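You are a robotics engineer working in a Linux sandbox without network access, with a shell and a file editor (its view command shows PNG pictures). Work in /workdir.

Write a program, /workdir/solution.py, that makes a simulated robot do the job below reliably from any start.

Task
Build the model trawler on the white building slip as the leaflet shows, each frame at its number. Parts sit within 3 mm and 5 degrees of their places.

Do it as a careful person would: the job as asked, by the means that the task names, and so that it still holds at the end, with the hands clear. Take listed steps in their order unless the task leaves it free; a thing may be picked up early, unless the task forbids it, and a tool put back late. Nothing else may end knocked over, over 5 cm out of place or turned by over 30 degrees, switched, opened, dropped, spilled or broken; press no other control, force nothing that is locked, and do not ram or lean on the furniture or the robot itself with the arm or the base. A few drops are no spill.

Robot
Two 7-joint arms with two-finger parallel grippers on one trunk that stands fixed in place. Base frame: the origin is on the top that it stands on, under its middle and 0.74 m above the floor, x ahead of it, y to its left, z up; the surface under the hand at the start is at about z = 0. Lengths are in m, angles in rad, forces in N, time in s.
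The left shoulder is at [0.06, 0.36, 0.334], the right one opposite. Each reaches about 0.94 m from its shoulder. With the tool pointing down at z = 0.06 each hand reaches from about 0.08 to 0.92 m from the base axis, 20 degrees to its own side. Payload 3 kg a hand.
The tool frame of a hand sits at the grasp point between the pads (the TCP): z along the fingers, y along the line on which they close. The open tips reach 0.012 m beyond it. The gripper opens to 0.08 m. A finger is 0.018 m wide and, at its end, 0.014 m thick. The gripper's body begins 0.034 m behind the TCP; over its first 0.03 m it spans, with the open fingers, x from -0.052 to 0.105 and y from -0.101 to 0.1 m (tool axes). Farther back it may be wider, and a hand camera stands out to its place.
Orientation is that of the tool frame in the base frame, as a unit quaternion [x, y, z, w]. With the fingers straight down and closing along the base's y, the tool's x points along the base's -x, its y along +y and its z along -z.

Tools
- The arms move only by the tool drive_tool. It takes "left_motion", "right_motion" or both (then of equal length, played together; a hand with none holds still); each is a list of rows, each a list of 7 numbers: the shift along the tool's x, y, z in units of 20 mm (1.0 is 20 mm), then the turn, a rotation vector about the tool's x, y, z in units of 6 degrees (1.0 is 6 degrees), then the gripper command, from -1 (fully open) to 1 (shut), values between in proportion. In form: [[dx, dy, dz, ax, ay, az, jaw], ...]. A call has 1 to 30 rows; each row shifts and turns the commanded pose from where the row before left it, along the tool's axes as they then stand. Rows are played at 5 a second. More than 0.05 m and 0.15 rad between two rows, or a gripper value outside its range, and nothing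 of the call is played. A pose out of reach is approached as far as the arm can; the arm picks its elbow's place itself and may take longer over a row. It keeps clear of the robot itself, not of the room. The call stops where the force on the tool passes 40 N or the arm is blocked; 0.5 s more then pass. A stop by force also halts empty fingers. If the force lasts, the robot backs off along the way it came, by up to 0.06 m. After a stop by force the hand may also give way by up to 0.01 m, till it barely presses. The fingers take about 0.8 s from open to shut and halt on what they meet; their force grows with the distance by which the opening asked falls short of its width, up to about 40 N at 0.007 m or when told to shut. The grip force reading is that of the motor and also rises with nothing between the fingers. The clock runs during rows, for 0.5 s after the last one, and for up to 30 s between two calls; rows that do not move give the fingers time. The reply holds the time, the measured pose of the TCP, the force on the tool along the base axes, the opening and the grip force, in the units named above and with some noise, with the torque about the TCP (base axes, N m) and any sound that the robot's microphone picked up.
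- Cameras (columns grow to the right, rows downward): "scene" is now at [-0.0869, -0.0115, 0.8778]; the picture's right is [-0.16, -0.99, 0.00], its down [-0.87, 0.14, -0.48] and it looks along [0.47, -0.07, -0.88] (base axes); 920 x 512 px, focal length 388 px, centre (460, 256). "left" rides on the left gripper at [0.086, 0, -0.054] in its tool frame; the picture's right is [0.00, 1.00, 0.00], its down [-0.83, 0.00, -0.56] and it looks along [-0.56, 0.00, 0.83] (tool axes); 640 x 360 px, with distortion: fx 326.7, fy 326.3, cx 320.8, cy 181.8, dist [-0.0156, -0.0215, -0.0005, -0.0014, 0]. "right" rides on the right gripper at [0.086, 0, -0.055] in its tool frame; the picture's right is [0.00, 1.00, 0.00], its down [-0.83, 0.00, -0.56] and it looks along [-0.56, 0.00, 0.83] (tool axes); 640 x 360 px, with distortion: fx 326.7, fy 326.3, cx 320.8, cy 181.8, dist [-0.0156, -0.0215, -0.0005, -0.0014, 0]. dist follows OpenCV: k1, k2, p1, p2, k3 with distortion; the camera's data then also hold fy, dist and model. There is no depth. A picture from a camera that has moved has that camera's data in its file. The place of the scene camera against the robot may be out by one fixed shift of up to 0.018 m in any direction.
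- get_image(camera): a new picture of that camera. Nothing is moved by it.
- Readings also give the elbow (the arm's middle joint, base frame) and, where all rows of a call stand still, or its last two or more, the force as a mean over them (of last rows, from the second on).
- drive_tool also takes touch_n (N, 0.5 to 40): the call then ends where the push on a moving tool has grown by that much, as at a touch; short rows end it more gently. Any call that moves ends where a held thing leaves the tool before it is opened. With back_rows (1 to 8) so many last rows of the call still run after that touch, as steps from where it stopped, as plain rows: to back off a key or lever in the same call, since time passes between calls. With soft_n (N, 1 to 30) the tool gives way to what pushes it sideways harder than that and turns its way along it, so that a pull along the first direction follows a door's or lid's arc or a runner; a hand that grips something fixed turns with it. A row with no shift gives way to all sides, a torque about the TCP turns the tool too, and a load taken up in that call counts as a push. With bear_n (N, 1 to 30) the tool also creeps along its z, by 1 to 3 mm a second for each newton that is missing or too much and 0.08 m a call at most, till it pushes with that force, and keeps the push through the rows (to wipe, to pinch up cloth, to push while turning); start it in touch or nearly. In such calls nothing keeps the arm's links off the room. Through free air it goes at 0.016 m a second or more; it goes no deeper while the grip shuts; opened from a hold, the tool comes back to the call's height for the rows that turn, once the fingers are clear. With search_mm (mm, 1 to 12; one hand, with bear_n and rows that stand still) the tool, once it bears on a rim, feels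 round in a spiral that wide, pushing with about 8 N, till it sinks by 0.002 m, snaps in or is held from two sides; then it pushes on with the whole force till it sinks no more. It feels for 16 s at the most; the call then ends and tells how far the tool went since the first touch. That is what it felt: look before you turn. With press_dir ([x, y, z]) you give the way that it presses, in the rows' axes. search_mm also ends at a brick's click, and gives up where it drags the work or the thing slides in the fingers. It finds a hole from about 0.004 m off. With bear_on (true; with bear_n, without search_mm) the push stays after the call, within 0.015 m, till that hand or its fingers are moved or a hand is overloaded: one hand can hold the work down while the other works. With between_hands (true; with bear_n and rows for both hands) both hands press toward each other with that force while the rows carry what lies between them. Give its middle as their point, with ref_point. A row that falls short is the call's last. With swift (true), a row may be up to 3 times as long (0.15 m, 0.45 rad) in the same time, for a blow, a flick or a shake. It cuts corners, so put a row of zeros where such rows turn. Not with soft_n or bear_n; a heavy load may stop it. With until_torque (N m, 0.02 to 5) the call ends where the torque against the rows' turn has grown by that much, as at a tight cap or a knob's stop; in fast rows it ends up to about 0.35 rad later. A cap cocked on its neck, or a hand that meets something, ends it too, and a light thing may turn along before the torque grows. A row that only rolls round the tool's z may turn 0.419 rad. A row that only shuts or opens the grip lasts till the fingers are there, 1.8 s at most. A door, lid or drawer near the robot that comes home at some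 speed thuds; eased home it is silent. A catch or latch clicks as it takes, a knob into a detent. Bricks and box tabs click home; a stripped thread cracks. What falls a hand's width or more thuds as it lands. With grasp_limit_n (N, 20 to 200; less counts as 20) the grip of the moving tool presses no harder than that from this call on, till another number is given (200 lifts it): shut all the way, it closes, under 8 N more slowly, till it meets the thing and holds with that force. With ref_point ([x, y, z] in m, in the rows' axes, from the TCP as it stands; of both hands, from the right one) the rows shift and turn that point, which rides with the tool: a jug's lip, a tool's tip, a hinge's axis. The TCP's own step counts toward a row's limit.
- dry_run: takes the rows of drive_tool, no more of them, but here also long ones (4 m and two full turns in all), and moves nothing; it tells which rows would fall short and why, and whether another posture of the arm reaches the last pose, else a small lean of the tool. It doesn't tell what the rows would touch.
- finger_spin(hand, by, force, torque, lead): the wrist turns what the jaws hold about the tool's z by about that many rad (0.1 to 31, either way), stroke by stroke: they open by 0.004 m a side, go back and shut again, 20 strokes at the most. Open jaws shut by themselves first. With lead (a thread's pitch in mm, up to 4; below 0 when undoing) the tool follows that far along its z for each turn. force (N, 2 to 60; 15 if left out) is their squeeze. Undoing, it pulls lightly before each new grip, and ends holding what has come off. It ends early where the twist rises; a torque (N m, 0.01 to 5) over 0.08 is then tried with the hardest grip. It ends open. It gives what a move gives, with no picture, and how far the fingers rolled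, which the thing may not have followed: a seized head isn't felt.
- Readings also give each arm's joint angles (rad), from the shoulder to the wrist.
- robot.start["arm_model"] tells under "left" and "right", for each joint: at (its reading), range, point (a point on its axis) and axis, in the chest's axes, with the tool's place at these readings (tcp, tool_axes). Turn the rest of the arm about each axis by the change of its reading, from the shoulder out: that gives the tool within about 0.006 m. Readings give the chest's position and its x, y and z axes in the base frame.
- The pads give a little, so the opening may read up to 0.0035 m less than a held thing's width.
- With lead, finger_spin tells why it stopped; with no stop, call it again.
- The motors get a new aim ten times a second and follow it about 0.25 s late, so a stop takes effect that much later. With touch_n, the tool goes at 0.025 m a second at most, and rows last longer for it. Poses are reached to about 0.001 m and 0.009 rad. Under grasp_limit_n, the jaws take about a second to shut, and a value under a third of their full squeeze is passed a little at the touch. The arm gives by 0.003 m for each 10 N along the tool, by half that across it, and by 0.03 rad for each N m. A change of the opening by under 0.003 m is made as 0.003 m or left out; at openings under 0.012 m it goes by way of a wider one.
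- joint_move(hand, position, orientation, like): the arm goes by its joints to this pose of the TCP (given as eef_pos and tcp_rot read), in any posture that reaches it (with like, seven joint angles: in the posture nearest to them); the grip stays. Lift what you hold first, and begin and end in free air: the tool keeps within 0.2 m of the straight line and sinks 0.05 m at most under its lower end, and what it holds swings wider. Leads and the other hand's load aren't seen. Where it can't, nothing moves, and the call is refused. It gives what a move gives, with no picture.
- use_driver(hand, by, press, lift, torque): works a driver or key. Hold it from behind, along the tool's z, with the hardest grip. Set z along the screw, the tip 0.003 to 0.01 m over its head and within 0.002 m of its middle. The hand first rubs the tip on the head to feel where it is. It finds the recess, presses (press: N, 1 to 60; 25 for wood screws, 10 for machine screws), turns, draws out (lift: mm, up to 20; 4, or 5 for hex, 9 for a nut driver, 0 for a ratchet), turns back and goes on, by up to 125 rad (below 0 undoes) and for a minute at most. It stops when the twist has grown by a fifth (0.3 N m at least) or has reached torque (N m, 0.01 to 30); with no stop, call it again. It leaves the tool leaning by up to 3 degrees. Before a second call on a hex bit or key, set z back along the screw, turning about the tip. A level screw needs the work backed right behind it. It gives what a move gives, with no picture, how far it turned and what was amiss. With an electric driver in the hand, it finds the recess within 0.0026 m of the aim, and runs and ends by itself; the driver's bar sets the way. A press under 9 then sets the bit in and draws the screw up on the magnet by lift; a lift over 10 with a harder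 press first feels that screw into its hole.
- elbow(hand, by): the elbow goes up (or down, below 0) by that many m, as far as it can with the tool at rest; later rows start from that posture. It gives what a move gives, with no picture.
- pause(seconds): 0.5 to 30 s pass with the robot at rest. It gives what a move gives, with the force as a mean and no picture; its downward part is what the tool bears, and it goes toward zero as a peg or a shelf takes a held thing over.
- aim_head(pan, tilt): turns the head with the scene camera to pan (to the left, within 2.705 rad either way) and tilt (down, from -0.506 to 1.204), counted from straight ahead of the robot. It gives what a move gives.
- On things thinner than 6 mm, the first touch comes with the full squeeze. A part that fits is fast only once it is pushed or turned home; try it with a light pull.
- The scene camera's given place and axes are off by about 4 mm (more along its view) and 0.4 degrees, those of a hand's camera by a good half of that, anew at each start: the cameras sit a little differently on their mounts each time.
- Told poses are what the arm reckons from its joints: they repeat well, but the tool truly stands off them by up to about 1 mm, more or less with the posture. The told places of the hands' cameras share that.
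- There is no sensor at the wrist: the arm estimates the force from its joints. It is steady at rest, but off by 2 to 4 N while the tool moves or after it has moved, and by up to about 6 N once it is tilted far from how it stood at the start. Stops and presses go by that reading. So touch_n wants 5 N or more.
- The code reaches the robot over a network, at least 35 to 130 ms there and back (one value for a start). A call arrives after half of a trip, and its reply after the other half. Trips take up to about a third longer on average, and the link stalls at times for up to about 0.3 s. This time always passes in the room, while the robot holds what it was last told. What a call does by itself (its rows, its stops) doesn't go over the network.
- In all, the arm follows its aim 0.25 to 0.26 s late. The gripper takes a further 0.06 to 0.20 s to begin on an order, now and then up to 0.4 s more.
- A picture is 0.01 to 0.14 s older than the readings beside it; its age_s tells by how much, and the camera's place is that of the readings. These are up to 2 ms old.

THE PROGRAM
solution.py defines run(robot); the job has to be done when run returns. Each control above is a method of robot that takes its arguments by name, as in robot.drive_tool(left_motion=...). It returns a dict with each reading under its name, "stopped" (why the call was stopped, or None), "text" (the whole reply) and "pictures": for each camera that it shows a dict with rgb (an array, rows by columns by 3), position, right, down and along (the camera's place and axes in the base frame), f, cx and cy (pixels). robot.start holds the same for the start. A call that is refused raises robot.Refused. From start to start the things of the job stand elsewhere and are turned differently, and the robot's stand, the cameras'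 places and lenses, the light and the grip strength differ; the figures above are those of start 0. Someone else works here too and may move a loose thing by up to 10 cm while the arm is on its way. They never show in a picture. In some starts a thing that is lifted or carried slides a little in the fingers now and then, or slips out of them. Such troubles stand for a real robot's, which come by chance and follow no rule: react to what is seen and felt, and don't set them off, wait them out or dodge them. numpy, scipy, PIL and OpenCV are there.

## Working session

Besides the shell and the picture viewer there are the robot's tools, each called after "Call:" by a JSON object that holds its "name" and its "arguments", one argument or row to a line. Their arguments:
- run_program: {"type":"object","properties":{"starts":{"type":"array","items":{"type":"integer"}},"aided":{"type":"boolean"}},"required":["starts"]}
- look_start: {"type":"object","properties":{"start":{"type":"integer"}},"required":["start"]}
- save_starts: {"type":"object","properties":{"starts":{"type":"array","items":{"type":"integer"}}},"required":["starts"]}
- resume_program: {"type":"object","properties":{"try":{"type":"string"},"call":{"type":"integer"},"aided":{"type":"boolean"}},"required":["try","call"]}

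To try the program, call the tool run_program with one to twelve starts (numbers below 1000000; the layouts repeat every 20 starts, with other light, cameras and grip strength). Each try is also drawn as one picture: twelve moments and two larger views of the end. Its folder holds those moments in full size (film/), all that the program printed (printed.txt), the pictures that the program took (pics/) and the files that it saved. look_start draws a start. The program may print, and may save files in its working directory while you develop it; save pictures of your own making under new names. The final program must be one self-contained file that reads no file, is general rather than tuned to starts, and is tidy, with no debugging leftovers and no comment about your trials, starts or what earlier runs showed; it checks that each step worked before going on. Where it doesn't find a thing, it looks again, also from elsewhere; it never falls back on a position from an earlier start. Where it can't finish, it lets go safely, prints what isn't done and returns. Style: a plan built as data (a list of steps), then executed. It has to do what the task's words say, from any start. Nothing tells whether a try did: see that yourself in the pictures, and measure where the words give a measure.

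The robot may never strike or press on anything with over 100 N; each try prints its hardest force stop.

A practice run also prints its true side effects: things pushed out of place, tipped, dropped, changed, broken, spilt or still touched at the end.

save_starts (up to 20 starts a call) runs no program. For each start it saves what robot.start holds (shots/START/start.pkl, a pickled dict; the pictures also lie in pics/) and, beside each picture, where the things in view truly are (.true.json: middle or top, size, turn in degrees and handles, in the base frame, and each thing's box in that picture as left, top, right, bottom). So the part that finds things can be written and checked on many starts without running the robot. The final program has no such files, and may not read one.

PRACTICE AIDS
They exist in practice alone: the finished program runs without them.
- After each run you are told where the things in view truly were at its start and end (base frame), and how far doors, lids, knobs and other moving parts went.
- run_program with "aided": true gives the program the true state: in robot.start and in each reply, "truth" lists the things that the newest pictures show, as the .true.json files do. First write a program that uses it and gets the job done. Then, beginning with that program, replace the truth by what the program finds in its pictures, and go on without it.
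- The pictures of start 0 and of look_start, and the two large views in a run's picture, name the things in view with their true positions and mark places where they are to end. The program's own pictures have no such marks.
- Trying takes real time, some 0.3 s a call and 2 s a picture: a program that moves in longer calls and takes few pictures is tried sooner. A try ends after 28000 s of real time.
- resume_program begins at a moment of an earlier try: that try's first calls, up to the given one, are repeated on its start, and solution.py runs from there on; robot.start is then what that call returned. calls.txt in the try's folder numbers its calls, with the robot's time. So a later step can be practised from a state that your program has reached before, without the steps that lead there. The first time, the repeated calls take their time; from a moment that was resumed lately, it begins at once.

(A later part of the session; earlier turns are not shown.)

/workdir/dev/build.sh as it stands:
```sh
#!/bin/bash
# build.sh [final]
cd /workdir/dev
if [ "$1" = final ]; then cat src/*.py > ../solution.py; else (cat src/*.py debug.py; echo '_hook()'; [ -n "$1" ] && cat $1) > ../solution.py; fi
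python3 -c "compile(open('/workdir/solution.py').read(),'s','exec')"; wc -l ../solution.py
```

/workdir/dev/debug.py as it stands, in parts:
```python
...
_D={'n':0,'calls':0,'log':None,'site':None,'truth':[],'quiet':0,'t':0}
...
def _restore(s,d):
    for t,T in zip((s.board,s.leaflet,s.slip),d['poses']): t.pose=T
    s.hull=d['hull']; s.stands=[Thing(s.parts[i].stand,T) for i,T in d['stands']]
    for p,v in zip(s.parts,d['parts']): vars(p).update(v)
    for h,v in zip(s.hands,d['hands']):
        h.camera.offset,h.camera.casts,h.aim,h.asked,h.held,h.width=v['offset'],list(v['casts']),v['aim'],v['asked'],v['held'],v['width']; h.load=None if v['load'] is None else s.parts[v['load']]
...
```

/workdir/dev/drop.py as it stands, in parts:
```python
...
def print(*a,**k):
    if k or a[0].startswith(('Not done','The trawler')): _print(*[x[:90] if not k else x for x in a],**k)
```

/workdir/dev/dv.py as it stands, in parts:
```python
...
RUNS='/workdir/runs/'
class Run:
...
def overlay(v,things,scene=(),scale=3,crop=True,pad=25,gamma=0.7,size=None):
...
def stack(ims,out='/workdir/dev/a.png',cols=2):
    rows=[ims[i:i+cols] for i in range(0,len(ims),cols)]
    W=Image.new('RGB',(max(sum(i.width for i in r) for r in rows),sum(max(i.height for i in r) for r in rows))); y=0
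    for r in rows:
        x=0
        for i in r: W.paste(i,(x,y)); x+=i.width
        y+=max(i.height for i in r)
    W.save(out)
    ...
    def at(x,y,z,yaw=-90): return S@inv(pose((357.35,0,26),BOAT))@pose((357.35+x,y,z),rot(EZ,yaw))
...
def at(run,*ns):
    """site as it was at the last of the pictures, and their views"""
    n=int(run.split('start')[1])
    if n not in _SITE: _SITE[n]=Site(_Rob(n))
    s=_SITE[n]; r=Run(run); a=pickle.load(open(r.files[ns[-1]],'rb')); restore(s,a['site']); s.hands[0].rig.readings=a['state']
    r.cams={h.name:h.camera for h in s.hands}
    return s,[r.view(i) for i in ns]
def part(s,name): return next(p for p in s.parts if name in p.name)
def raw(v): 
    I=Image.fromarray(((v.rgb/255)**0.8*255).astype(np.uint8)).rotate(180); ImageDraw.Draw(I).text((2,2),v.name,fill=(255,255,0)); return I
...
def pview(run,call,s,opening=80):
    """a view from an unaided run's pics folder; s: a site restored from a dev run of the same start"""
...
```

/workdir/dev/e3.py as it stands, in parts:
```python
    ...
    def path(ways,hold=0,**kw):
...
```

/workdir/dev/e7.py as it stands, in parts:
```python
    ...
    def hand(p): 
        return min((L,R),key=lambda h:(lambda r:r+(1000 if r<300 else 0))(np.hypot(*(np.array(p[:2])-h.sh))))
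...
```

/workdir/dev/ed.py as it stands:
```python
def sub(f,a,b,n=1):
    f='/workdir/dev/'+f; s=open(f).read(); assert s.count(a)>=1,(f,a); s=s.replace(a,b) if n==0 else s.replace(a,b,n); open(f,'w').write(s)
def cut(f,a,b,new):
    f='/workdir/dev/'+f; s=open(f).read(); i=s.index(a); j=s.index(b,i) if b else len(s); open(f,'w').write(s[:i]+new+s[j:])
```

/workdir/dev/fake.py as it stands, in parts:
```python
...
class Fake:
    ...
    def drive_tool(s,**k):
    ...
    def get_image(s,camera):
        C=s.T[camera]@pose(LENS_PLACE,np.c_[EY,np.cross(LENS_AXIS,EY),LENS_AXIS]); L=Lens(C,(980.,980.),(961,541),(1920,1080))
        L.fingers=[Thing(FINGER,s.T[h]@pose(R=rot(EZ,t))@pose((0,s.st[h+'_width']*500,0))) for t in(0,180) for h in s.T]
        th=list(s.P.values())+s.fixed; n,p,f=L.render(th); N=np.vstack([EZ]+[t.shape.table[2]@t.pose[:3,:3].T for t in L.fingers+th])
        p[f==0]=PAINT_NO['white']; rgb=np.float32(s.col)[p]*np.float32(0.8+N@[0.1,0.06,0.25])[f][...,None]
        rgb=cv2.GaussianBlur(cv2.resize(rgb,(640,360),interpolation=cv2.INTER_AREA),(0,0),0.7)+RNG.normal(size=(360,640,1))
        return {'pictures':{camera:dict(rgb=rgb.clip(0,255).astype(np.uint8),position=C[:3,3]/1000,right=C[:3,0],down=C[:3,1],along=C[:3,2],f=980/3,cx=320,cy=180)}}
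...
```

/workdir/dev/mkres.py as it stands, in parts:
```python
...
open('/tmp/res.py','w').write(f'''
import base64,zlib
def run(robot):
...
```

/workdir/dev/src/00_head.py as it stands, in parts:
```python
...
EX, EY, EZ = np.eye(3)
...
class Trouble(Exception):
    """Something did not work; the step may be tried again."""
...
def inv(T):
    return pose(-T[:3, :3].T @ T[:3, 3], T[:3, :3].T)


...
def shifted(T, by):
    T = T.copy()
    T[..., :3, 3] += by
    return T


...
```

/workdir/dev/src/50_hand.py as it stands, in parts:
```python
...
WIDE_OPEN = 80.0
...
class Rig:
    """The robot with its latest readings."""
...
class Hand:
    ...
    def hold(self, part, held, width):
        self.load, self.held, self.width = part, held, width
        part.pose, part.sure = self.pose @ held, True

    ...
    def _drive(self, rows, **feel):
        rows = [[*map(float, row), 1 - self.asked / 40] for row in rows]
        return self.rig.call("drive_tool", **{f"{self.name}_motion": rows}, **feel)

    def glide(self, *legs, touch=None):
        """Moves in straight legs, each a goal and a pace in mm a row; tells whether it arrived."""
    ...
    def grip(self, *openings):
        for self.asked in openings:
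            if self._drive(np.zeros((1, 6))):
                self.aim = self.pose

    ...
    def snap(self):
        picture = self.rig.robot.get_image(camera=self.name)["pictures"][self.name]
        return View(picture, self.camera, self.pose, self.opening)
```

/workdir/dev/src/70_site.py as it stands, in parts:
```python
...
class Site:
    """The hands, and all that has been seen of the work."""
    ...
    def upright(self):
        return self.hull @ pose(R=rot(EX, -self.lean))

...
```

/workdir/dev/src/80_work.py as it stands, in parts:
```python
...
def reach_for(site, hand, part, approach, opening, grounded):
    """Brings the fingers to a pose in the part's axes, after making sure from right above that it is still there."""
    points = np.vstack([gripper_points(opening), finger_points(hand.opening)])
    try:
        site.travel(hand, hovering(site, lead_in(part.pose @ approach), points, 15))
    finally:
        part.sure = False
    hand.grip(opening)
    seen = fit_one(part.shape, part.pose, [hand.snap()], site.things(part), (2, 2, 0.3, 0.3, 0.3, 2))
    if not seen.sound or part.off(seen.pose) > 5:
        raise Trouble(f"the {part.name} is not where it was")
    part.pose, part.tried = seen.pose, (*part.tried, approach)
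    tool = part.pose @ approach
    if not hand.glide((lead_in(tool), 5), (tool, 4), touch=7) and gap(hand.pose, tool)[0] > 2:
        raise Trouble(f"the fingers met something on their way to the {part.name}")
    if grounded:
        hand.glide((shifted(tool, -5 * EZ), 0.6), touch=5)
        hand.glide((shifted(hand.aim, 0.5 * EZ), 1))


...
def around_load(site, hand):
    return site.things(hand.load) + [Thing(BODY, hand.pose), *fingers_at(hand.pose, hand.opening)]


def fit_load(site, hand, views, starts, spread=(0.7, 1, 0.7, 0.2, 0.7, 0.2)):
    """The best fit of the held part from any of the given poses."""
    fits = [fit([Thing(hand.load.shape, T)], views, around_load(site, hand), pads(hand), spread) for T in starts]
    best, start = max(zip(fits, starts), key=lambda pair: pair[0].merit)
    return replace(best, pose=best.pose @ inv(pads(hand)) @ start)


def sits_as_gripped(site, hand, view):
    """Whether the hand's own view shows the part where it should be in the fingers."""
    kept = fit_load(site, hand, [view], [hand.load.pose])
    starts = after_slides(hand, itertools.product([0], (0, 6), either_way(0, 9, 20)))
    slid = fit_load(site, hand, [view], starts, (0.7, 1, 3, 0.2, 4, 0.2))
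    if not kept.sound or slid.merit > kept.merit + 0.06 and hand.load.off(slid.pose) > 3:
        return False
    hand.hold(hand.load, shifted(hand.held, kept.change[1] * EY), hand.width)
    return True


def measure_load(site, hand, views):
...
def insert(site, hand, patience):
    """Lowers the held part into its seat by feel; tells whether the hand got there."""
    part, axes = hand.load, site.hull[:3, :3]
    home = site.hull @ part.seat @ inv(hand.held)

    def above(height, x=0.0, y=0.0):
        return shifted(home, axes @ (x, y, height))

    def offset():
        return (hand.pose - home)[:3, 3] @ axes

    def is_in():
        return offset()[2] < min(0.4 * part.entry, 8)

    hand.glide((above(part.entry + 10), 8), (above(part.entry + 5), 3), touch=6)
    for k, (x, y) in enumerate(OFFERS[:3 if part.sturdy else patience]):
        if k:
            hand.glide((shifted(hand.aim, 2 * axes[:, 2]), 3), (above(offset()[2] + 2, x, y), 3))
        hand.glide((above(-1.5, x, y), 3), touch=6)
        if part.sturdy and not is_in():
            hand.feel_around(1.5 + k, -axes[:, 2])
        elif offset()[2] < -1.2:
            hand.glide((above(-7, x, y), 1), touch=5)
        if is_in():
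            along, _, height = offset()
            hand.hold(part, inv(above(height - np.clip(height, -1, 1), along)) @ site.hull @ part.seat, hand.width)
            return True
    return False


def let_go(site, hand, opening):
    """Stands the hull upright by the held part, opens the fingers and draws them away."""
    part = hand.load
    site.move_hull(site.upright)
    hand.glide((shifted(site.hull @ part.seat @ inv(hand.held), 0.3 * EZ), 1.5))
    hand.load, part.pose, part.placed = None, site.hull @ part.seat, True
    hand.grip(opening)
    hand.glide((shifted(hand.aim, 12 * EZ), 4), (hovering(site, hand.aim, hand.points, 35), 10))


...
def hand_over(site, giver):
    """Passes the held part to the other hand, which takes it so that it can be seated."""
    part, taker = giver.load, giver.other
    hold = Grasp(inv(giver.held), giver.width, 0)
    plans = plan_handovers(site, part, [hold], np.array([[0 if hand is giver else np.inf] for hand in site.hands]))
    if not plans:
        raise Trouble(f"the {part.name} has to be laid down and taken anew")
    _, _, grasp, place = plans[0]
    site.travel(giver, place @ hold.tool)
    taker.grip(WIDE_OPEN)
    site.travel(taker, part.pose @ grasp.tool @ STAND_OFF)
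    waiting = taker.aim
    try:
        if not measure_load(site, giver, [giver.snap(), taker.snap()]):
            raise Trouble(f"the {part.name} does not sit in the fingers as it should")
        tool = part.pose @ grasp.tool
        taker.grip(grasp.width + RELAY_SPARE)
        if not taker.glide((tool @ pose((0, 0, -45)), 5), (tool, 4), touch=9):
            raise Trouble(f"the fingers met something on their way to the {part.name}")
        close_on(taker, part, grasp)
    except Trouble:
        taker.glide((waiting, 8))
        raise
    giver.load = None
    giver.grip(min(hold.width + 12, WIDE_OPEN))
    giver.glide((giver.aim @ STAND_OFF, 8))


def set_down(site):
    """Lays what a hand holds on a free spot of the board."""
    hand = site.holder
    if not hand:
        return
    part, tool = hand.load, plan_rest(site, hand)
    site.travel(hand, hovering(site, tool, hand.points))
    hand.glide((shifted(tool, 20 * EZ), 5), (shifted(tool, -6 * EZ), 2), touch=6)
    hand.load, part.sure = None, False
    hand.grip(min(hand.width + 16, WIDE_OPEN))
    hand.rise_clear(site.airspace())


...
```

```bash
cd /workdir/dev && sed -n '376,382p' ../runs/039_start500/calls.txt | cut -c1-200; cat > x10.py <<'E'

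def run(robot):
    d,st=_pk.loads(zlib.decompress(base64.b64decode(BLOB)))
    for k,v in st.items(): robot.start.setdefault(k,v)
    site=Site(robot); _restore(site,d); hand=site.holder; part=hand.load; _D['part']=part
    hand.aim=hand.pose; hand.load=None; part.pose=site.upright@part.seat
    hand.snap()
    for w in (12,16,22,30,40,49):
        hand.grip(w); hand.snap()
    for k in range(3):
        hand.glide((shifted(hand.aim,12*EZ),4)); hand.snap()
E
sed -i 's/^import base64,zlib$/import base64,zlib\nBLOB={blob!r}/' mkres.py; python3 mkres.py 039_start500 63 0 x10.py
```

```text
376 637.4 s drive_tool
377 637.5 s get_image
378 639.0 s drive_tool
379 640.1 s drive_tool
380 642.0 s drive_tool
381 642.0 s get_image
382 643.6 s drive_tool
2469 ../solution.py
376 637.4 s drive_tool
377 637.5 s get_image
resume 039_start500 call 376
```

Call:
{"name": "resume_program", "arguments": {
  "try": "039_start500",
  "call": 378,
  "aided": true
}}

```text
start 500: the program ran to its end; ended at 650 s after 19 calls; force stops 0; side effects: none; picture: runs/040_start500/film.png
truly, at the start (base frame, m): plywood keel middle [0.269, -0.017, 0.044], turned -90.0 degrees; hull frame middle [0.357, 0.26, 0.042], turned 0.0 degrees; hull frame middle [0.297, -0.28, 0.038], turned 0.0 degrees; hull frame middle [0.477, 0.26, 0.036], turned 0.0 degrees; hull frame middle [0.417, -0.28, 0.036], turned 0.0 degrees; hull frame middle [0.297, 0.26, 0.036], turned 0.0 degrees; hull frame middle [0.357, -0.28, 0.036], turned 0.0 degrees; hull frame middle [0.417, 0.26, 0.037], turned 0.0 degrees; brown stringer middle [0.217, 0.125, 0.02], turned -90.0 degrees; brown stringer middle [0.217, -0.145, 0.02], turned -90.0 degrees; aft deck middle [0.475, 0.09, 0.031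], turned -90.0 degrees; fore deck middle [0.475, -0.109, 0.02], turned -90.0 degrees; trawler wheelhouse middle [0.555, -0.274, 0.025], turned 135.0 degrees; trawler mast middle [0.487, -0.325, 0.055], turned -90.0 degrees; leaflet middle [0.644, -0.002, 0.133], turned -89.0 degrees; building slip middle [0.357, 0.0, 0.023], turned -90.0 degrees
truly, at the end (base frame, m): plywood keel middle [0.357, -0.017, 0.06], turned -90.0 degrees; hull frame middle [0.357, -0.01, 0.062], turned -90.0 degrees; aft deck middle [0.357, 0.067, 0.107], turned -90.0 degrees; fore deck middle [0.357, -0.094, 0.096], turned -90.0 degrees; trawler wheelhouse middle [0.357, 0.049, 0.123], turned -91.0 degrees; trawler mast middle [0.358, -0.113, 0.134], turned -138.0 degrees; building slip middle [0.357, 0.0, 0.023], turned -90.0 degrees; trawler kit board middle [0.357, -0.01, 0.025], turned -90.0 degrees; leaflet middle [0.644, -0.002, 0.133], turned -89.0 degrees
```

```bash
cd /workdir/dev && tr -s ' ' < ../runs/040_start500/log.txt | cut -c1-150; cat > t1.py <<'E'
exec(open('dv.py').read())
ims=[]
for run,n in (('040_start500',0),('040_start500',2),('040_start500',6),('039_start500',64)):
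    s,(v,)=at(run,n); ims.append(raw(v))
stack(ims)
E
python3 t1.py
```

```text
#1 t0 SNAP 0 right run TRUE mast d[0.2 0.9 1.3] yaw -139.0 tilt 0 TRUE keel d[ 0. 1. -0.4] yaw -90.0 tilt 0
#2 t640 grip (12,) 11.5 0.1 F [-0.7 1. 0. ]
#3 t640 SNAP 1 right run TRUE mast d[1.2 0.9 0.3] yaw -138.0 tilt 0 TRUE keel d[0. 1. 0.6] yaw -90.0 tilt 0
#4 t642 grip (16,) 15.6 0.1 F [-0.6 1. 0.1]
#5 t642 SNAP 2 right run TRUE mast d[1.2 0.9 0.3] yaw -138.0 tilt 0 TRUE keel d[0. 1. 0.6] yaw -90.0 tilt 0
#6 t643 grip (22,) 21.6 0.1 F [-0.7 1. 0.1]
#7 t643 SNAP 3 right run TRUE mast d[1.2 0.9 0.3] yaw -138.0 tilt 0 TRUE keel d[0. 1. 0.6] yaw -90.0 tilt 0
#8 t644 grip (30,) 29.7 0.0 F [-0.7 1. 0. ]
#9 t644 SNAP 4 right run TRUE mast d[1.2 0.9 0.3] yaw -138.0 tilt 0 TRUE keel d[0. 1. 0.6] yaw -90.0 tilt 0
#10 t645 grip (40,) 39.6 0.0 F [-0.7 1. 0.1]
#11 t645 SNAP 5 right run TRUE mast d[1.2 0.9 0.3] yaw -138.0 tilt 0 TRUE keel d[0. 1. 0.6] yaw -90.0 tilt 0
#12 t646 grip (49,) 48.5 0.0 F [-0.7 1. 0. ]
#13 t646 SNAP 6 right run TRUE mast d[1.2 0.9 0.3] yaw -138.0 tilt 0 TRUE keel d[0. 1. 0.6] yaw -90.0 tilt 0
#14 t647 d r [ 356.7 -113.1 171.3] err [ 0. -0.3 0.6] [0. 0. 0.] F [-1.3 0.2 -0.5] w48.5 
#15 t647 SNAP 7 right run TRUE mast d[1.2 0.9 0.3] yaw -138.0 tilt 0 TRUE keel d[0. 1. 0.6] yaw -90.0 tilt 0
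#16 t649 d r [ 356.7 -113.1 183.3] err [ 0. -0.2 -0.1] [ 0. -0. -0.2] F [-1.8 0.8 -1.2] w48.5 
#17 t649 SNAP 8 right run TRUE mast d[1.2 0.9 0.3] yaw -138.0 tilt 0 TRUE keel d[0. 1. 0.6] yaw -90.0 tilt 0
#18 t650 d r [ 356.7 -113.1 195.3] err [-0.1 -0.4 -0.1] [ 0. -0. -0.2] F [-2.4 0.6 -0.8] w48.5 
#19 t650 SNAP 9 right run TRUE mast d[1.2 0.9 0.3] yaw -138.0 tilt 0 TRUE keel d[0. 1. 0.6] yaw -90.0 tilt 0
```

View /workdir/dev/a.png

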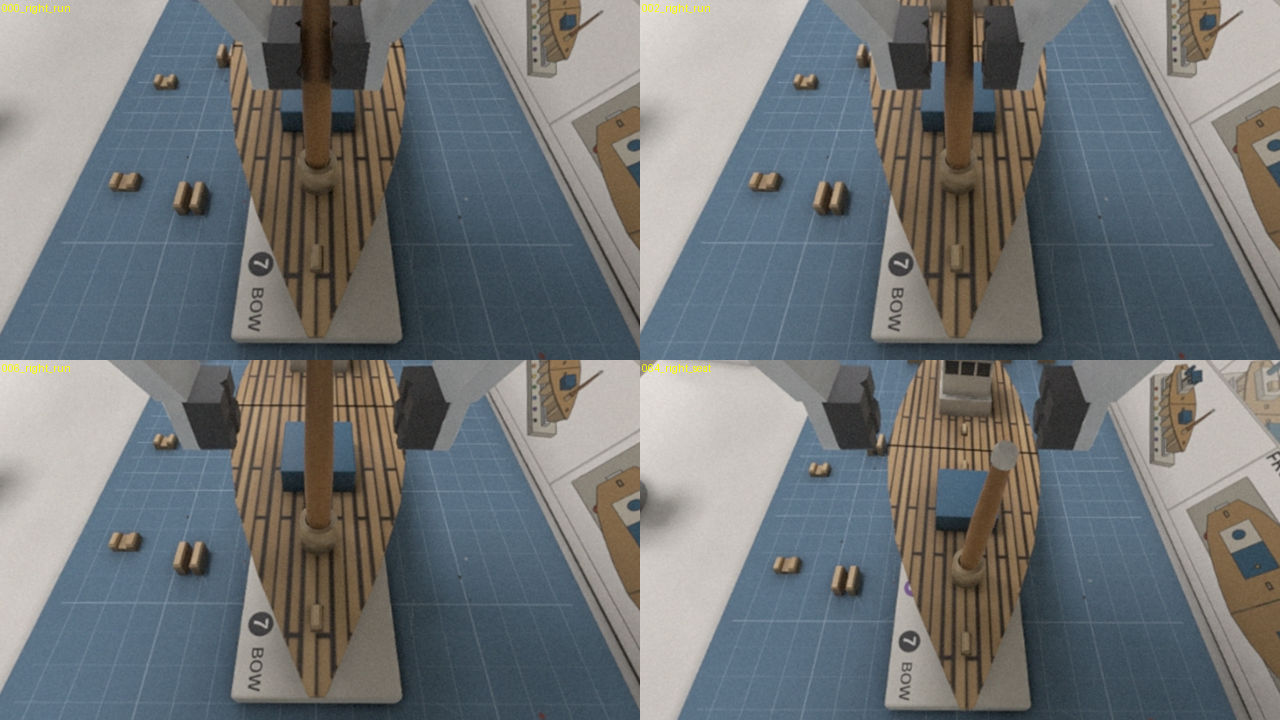

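```bash
cd /workdir/dev && cat > x10.py <<'E'

def run(robot):
    rig=Rig.__new__(Rig); rig.robot=robot
    def tr():
        a=robot.get_image(camera='right'); print([(t['name'],t['centre'],t.get('tilt')) for t in a['truth'] if 'mast' in t['name'] or 'keel' in t['name']])
    tr()
    for w in (13,49):
        robot.drive_tool(right_motion=[[0,0,0,0,0,0,1-w/40]])
    tr()
E
./build.sh x10.py
```

```text
2455 ../solution.py
```

Call:
{"name": "resume_program", "arguments": {
  "try": "039_start500",
  "call": 378,
  "aided": true
}}

```text
start 500: the program ran to its end; ended at 641 s after 4 calls; force stops 0; side effects: none; picture: runs/041_start500/film.png
truly, at the start (base frame, m): plywood keel middle [0.269, -0.017, 0.044], turned -90.0 degrees; hull frame middle [0.357, 0.26, 0.042], turned 0.0 degrees; hull frame middle [0.297, -0.28, 0.038], turned 0.0 degrees; hull frame middle [0.477, 0.26, 0.036], turned 0.0 degrees; hull frame middle [0.417, -0.28, 0.036], turned 0.0 degrees; hull frame middle [0.297, 0.26, 0.036], turned 0.0 degrees; hull frame middle [0.357, -0.28, 0.036], turned 0.0 degrees; hull frame middle [0.417, 0.26, 0.037], turned 0.0 degrees; brown stringer middle [0.217, 0.125, 0.02], turned -90.0 degrees; brown stringer middle [0.217, -0.145, 0.02], turned -90.0 degrees; aft deck middle [0.475, 0.09, 0.031], turned -90.0 degrees; fore deck middle [0.475, -0.109, 0.02], turned -90.0 degrees; trawler wheelhouse middle [0.555, -0.274, 0.025], turned 135.0 degrees; trawler mast middle [0.487, -0.325, 0.055], turned -90.0 degrees; leaflet middle [0.644, -0.002, 0.133], turned -89.0 degrees; building slip middle [0.357, 0.0, 0.023], turned -90.0 degrees
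truly, at the end (base frame, m): plywood keel middle [0.357, -0.017, 0.06], turned -90.0 degrees; hull frame middle [0.357, -0.01, 0.062], turned -90.0 degrees; aft deck middle [0.357, 0.067, 0.107], turned -90.0 degrees; fore deck middle [0.358, -0.094, 0.096], turned -90.0 degrees; trawler wheelhouse middle [0.357, 0.049, 0.123], turned -91.0 degrees; trawler mast middle [0.358, -0.113, 0.134], turned -137.0 degrees; building slip middle [0.357, 0.0, 0.023], turned -90.0 degrees; trawler kit board middle [0.357, -0.01, 0.025], turned -90.0 degrees; leaflet middle [0.644, -0.002, 0.133], turned -89.0 degrees
[('plywood keel', [0.357, -0.017, 0.059], 0), ('trawler mast', [0.357, -0.113, 0.135], 0)]
[('plywood keel', [0.357, -0.017, 0.06], 1), ('trawler mast', [0.358, -0.113, 0.134], 1)]
```

Call:
{"name": "resume_program", "arguments": {
  "try": "039_start502",
  "call": 394,
  "aided": true
}}

```text
start 502: the program ran to its end; ended at 630 s after 4 calls; force stops 0; side effects: none; picture: runs/042_start502/film.png
truly, at the start (base frame, m): plywood keel middle [0.269, 0.082, 0.044], turned -90.0 degrees; hull frame middle [0.357, 0.36, 0.042], turned 0.0 degrees; hull frame middle [0.297, -0.18, 0.038], turned 0.0 degrees; hull frame middle [0.477, 0.36, 0.036], turned 0.0 degrees; hull frame middle [0.417, -0.18, 0.036], turned 0.0 degrees; hull frame middle [0.297, 0.36, 0.036], turned 0.0 degrees; hull frame middle [0.357, -0.18, 0.036], turned 0.0 degrees; hull frame middle [0.417, 0.36, 0.037], turned 0.0 degrees; brown stringer middle [0.217, 0.225, 0.02], turned -90.0 degrees; brown stringer middle [0.217, -0.045, 0.02], turned -90.0 degrees; aft deck middle [0.475, 0.19, 0.031], turned -90.0 degrees; fore deck middle [0.475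, -0.009, 0.02], turned -90.0 degrees; trawler wheelhouse middle [0.519, -0.308, 0.025], turned 71.0 degrees; trawler mast middle [0.487, -0.225, 0.055], turned -90.0 degrees; leaflet middle [0.642, 0.09, 0.133], turned -90.0 degrees; building slip middle [0.357, 0.1, 0.023], turned -90.0 degrees
truly, at the end (base frame, m): plywood keel middle [0.357, 0.083, 0.06], turned -90.0 degrees; hull frame middle [0.357, 0.13, 0.062], turned -89.0 degrees; hull frame middle [0.357, 0.09, 0.062], turned 91.0 degrees; aft deck middle [0.357, 0.167, 0.107], turned -90.0 degrees; fore deck middle [0.358, 0.006, 0.096], turned -90.0 degrees; trawler wheelhouse middle [0.358, 0.149, 0.123], turned -89.0 degrees; trawler mast middle [0.359, -0.013, 0.134], turned -32.0 degrees; building slip middle [0.357, 0.1, 0.023], turned -90.0 degrees; trawler kit board middle [0.357, 0.09, 0.025], turned -90.0 degrees; leaflet middle [0.642, 0.09, 0.133], turned -90.0 degrees
[('plywood keel', [0.357, 0.083, 0.059], 0), ('trawler mast', [0.357, -0.013, 0.134], 0)]
[('plywood keel', [0.357, 0.083, 0.06], 1), ('trawler mast', [0.358, -0.013, 0.134], 1)]
```

Call:
{"name": "resume_program", "arguments": {
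  "try": "039_start503",
  "call": 418,
  "aided": true
}}

```text
start 503: the program ran to its end; ended at 682 s after 4 calls; force stops 0; side effects: none; picture: runs/043_start503/film.png
truly, at the start (base frame, m): plywood keel middle [0.269, 0.082, 0.044], turned -90.0 degrees; hull frame middle [0.357, 0.36, 0.042], turned 0.0 degrees; hull frame middle [0.297, -0.18, 0.038], turned 0.0 degrees; hull frame middle [0.477, 0.36, 0.036], turned 0.0 degrees; hull frame middle [0.417, -0.18, 0.036], turned 0.0 degrees; hull frame middle [0.297, 0.36, 0.036], turned 0.0 degrees; hull frame middle [0.357, -0.18, 0.036], turned 0.0 degrees; hull frame middle [0.417, 0.36, 0.037], turned 0.0 degrees; brown stringer middle [0.217, 0.225, 0.02], turned -90.0 degrees; brown stringer middle [0.217, -0.045, 0.02], turned -90.0 degrees; aft deck middle [0.475, 0.19, 0.031], turned -90.0 degrees; fore deck middle [0.475, -0.009, 0.02], turned -90.0 degrees; trawler wheelhouse middle [0.401, -0.327, 0.02], turned 95.0 degrees; trawler mast middle [0.487, -0.225, 0.055], turned -90.0 degrees; leaflet middle [0.644, 0.105, 0.133], turned -90.0 degrees
truly, at the end (base frame, m): plywood keel middle [0.357, 0.082, 0.06], turned -90.0 degrees; hull frame middle [0.357, 0.09, 0.062], turned 90.0 degrees; aft deck middle [0.356, 0.166, 0.107], turned -90.0 degrees; fore deck middle [0.356, 0.005, 0.096], turned -90.0 degrees; trawler wheelhouse middle [0.356, 0.149, 0.123], turned -90.0 degrees; trawler mast middle [0.356, -0.013, 0.134], turned -40.0 degrees; building slip middle [0.357, 0.1, 0.023], turned -90.0 degrees; trawler kit board middle [0.357, 0.09, 0.025], turned -90.0 degrees; leaflet middle [0.644, 0.105, 0.133], turned -90.0 degrees
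[('plywood keel', [0.357, 0.082, 0.059], 0), ('trawler mast', [0.357, -0.013, 0.134], 0)]
[('plywood keel', [0.357, 0.082, 0.06], 0), ('trawler mast', [0.356, -0.013, 0.134], 0)]
```

Call:
{"name": "resume_program", "arguments": {
  "try": "038_start414",
  "call": 450,
  "aided": true
}}

```text
start 414: the program ran to its end; ended at 736 s after 4 calls; force stops 0; side effects: none; picture: runs/044_start414/film.png
truly, at the start (base frame, m): plywood keel middle [0.269, 0.033, 0.044], turned -90.0 degrees; hull frame middle [0.357, 0.31, 0.042], turned 0.0 degrees; hull frame middle [0.297, -0.23, 0.038], turned 0.0 degrees; hull frame middle [0.477, 0.31, 0.036], turned 0.0 degrees; hull frame middle [0.417, -0.23, 0.036], turned 0.0 degrees; hull frame middle [0.297, 0.31, 0.036], turned 0.0 degrees; hull frame middle [0.357, -0.23, 0.036], turned 0.0 degrees; hull frame middle [0.417, 0.31, 0.037], turned 0.0 degrees; brown stringer middle [0.217, 0.175, 0.02], turned -90.0 degrees; brown stringer middle [0.217, -0.095, 0.02], turned -90.0 degrees; aft deck middle [0.475, 0.14, 0.031], turned -90.0 degrees; fore deck middle [0.475, -0.059, 0.02], turned -90.0 degrees; trawler wheelhouse middle [0.556, -0.238, 0.025], turned 54.0 degrees; trawler mast middle [0.487, -0.275, 0.055], turned -90.0 degrees; leaflet middle [0.645, 0.048, 0.133], turned -91.0 degrees; building slip middle [0.357, 0.05, 0.023], turned -90.0 degrees
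truly, at the end (base frame, m): plywood keel middle [0.358, 0.032, 0.06], turned -90.0 degrees; hull frame middle [0.358, 0.04, 0.062], turned 90.0 degrees; aft deck middle [0.36, 0.117, 0.107], turned -90.0 degrees; fore deck middle [0.36, -0.044, 0.095], turned -90.0 degrees; trawler wheelhouse middle [0.361, 0.1, 0.123], turned -90.0 degrees; trawler mast middle [0.356, -0.039, 0.109], turned 178.0 degrees; building slip middle [0.357, 0.05, 0.023], turned -90.0 degrees; trawler kit board middle [0.357, 0.04, 0.025], turned -90.0 degrees; leaflet middle [0.645, 0.048, 0.133], turned -91.0 degrees
[('plywood keel', [0.358, 0.032, 0.06], 2), ('trawler mast', [0.357, -0.068, 0.138], 11)]
[('plywood keel', [0.358, 0.032, 0.06], 2), ('trawler mast', [0.356, -0.039, 0.109], 92)]
```

```bash
cd /workdir/dev && grep -n "\.grip(\|def grip" src/*.py && diff -r src src_old7 | head -60
```

```text
src/50_hand.py:29:def gripper_points(opening):
src/50_hand.py:187:            self.grip(self.asked - 3.5 if self.asked > 6.5 else 0)
src/50_hand.py:192:    def grip(self, *openings):
src/70_site.py:96:                    hands[h].grip(WIDE_OPEN)
src/80_work.py:15:            hand.grip(min(hand.opening + 5, opening))
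src/80_work.py:18:        hand.grip(opening)
src/80_work.py:32:    hand.grip(opening)
src/80_work.py:173:    hand.grip(opening)
src/80_work.py:215:    taker.grip(WIDE_OPEN)
src/80_work.py:222:        taker.grip(grasp.width + RELAY_SPARE)
src/80_work.py:230:    giver.grip(min(hold.width + 12, WIDE_OPEN))
src/80_work.py:243:    hand.grip(min(hand.width + 16, WIDE_OPEN))
src/80_work.py:272:        hand.grip(openings[i])
src/80_work.py:278:            hand.grip(grasp.width + 4, openings[i])
diff -r src/10_shapes.py src_old7/10_shapes.py
275,276c275,276
<     profile = [(0, 2.3, "spar"), (2.3, 4, "spar"), (15.5, 4, "spar"), (16, 5, "spar"), (51, 5, "spar"),
<                (84.2, 3.2, "white"), (84.5, 4.3, "white"), (89.5, 4.3, "white"), (91.5, 2.5, None)]
---
>     profile = [(-0.5, 4, "spar"), (15.5, 4, "spar"), (16, 5, "spar"), (52, 5, "spar"), (84.5, 3.5, "white"),
>                (85, 4.3, "white"), (89, 4.3, "white"), (91.5, 2.2, None)]
diff -r src/70_site.py src_old7/70_site.py
245,251d244
<     def align(self, view):
<         """Corrects a view from afar by the slip and the hull in it, since an arm stands a little off its told pose."""
<         marks = [self.slip] + self.built
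<         seen = fit(marks, [view], self.things(*marks), view.pose, (0.3, 0.3, 0.3, 0.3, 0.3, 0.1), (10, 4, 3))
<         if seen.sound:
<             view.told = view.pose @ inv(seen.pose) @ view.told
< 
diff -r src/80_work.py src_old7/80_work.py
129,130d128
<         hull_seen = site.measure_hull(views, part.onto)
<         site.align(views[0])
132c130
<             return hull_seen
---
>             return site.measure_hull(views, part.onto)
191c189
<     for attempt, patience in enumerate((7, 17, 33)):
---
>     for attempt, patience in enumerate((17, 17, 33)):
```

```bash
cd /workdir/dev && cat > e9.py <<'E'
from ed import *
sub('src/50_hand.py','''    def grip(self, *openings):
        for self.asked in openings:
            if self._drive(np.zeros((1, 6))):
                self.aim = self.pose
''','''    def grip(self, opening):
        self.asked = min(opening, WIDE_OPEN)
        if self._drive(np.zeros((1, 6))):
            self.aim = self.pose

    def release(self, opening):
        """Opens the fingers, at first only by a crack, so that they do not flick a light part aside."""
        self.load, crack = None, self.opening + 5
        if opening > crack + 3:
            self.grip(crack)
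        self.grip(opening)
''')
sub('src/80_work.py','''        hand.grip(opening)
        raise Trouble(f"the fingers did not''','''        hand.release(opening)
        raise Trouble(f"the fingers did not''')
sub('src/80_work.py','''    hand.load, part.pose, part.placed = None, site.hull @ part.seat, True
    hand.grip(opening)
''','''    hand.release(opening)
    part.pose, part.placed = site.hull @ part.seat, True
''')
sub('src/80_work.py','''    giver.load = None
    giver.grip(min(hold.width + 12, WIDE_OPEN))
''','''    giver.release(hold.width + 12)
''')
sub('src/80_work.py','''    hand.load, part.sure = None, False
    hand.grip(min(hand.width + 16, WIDE_OPEN))
''','''    part.sure = False
    hand.release(hand.width + 16)
''')
sub('src/80_work.py','hand.grip(grasp.width + 4, openings[i])','hand.release(openings[i])')
sub('src/80_work.py','''hand.width)
            return True
    return False
''','''hand.width)
            return k < 2 or not part.onto or sits_as_gripped(site, hand, hand.snap())
    return False
''')
sub('src/80_work.py','''    """Lowers the held part into its seat by feel; tells whether the hand got there."""
''','''    """Lowers the held part into its seat by feel; tells whether it got there.

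    A part for the decks is looked at if it took several offers, as these may have turned it in the fingers.
    """
''')
E
python3 e9.py; export OMP_NUM_THREADS=1 OPENBLAS_NUM_THREADS=1; ls ../runs/044_start414/pics; cat > t1.py <<'E'
exec(open('dv.py').read())
s,_=at('038_start414',65); h=s.holder; p=h.load
f=sorted(glob.glob(RUNS+'044_start414/pics/*right.png')); print(f)
v=pview('044_start414',int(os.path.basename(f[-2])[:3]),s,7.8)
st=h.rig.readings; st['right_eef_pos']=v.hand_pose[:3,3]/1000; st['right_tcp_rot']=Rotation.from_matrix(v.hand_pose[:3,:3]).as_quat()
for k in range(3):
    h.hold(p,inv(h.pose)@s.upright@p.seat,9)
    kept=fit_load(s,h,[v],[p.pose]); print(kept.support,kept.match,sits_as_gripped(s,h,v))
stack([overlay(v,[p],around_load(s,h),size=(500,500),pad=40)])
E
python3 t1.py
```

```text
497_right.json
497_right.png
500_right.json
500_right.png
['/workdir/runs/044_start414/pics/497_right.png', '/workdir/runs/044_start414/pics/500_right.png']
0.43994502989435225 0.9710330504425573 False
0.4368138874076116 0.9711480342869565 False
0.42531852196747083 0.9710678089415415 False
```

View /workdir/dev/a.png

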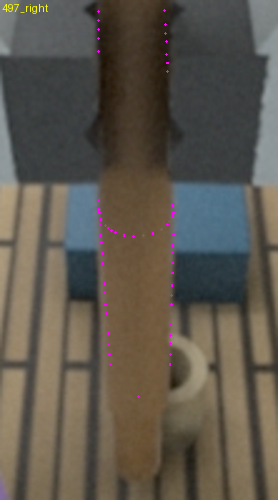

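```bash
cd /workdir/dev && export OMP_NUM_THREADS=1 OPENBLAS_NUM_THREADS=1 && timeout 400 python3 fake.py 3 | tail -3; ./build.sh
```

```text
The trawler is built.
89.91671776771545 471.00741415835705
2455 ../solution.py
```

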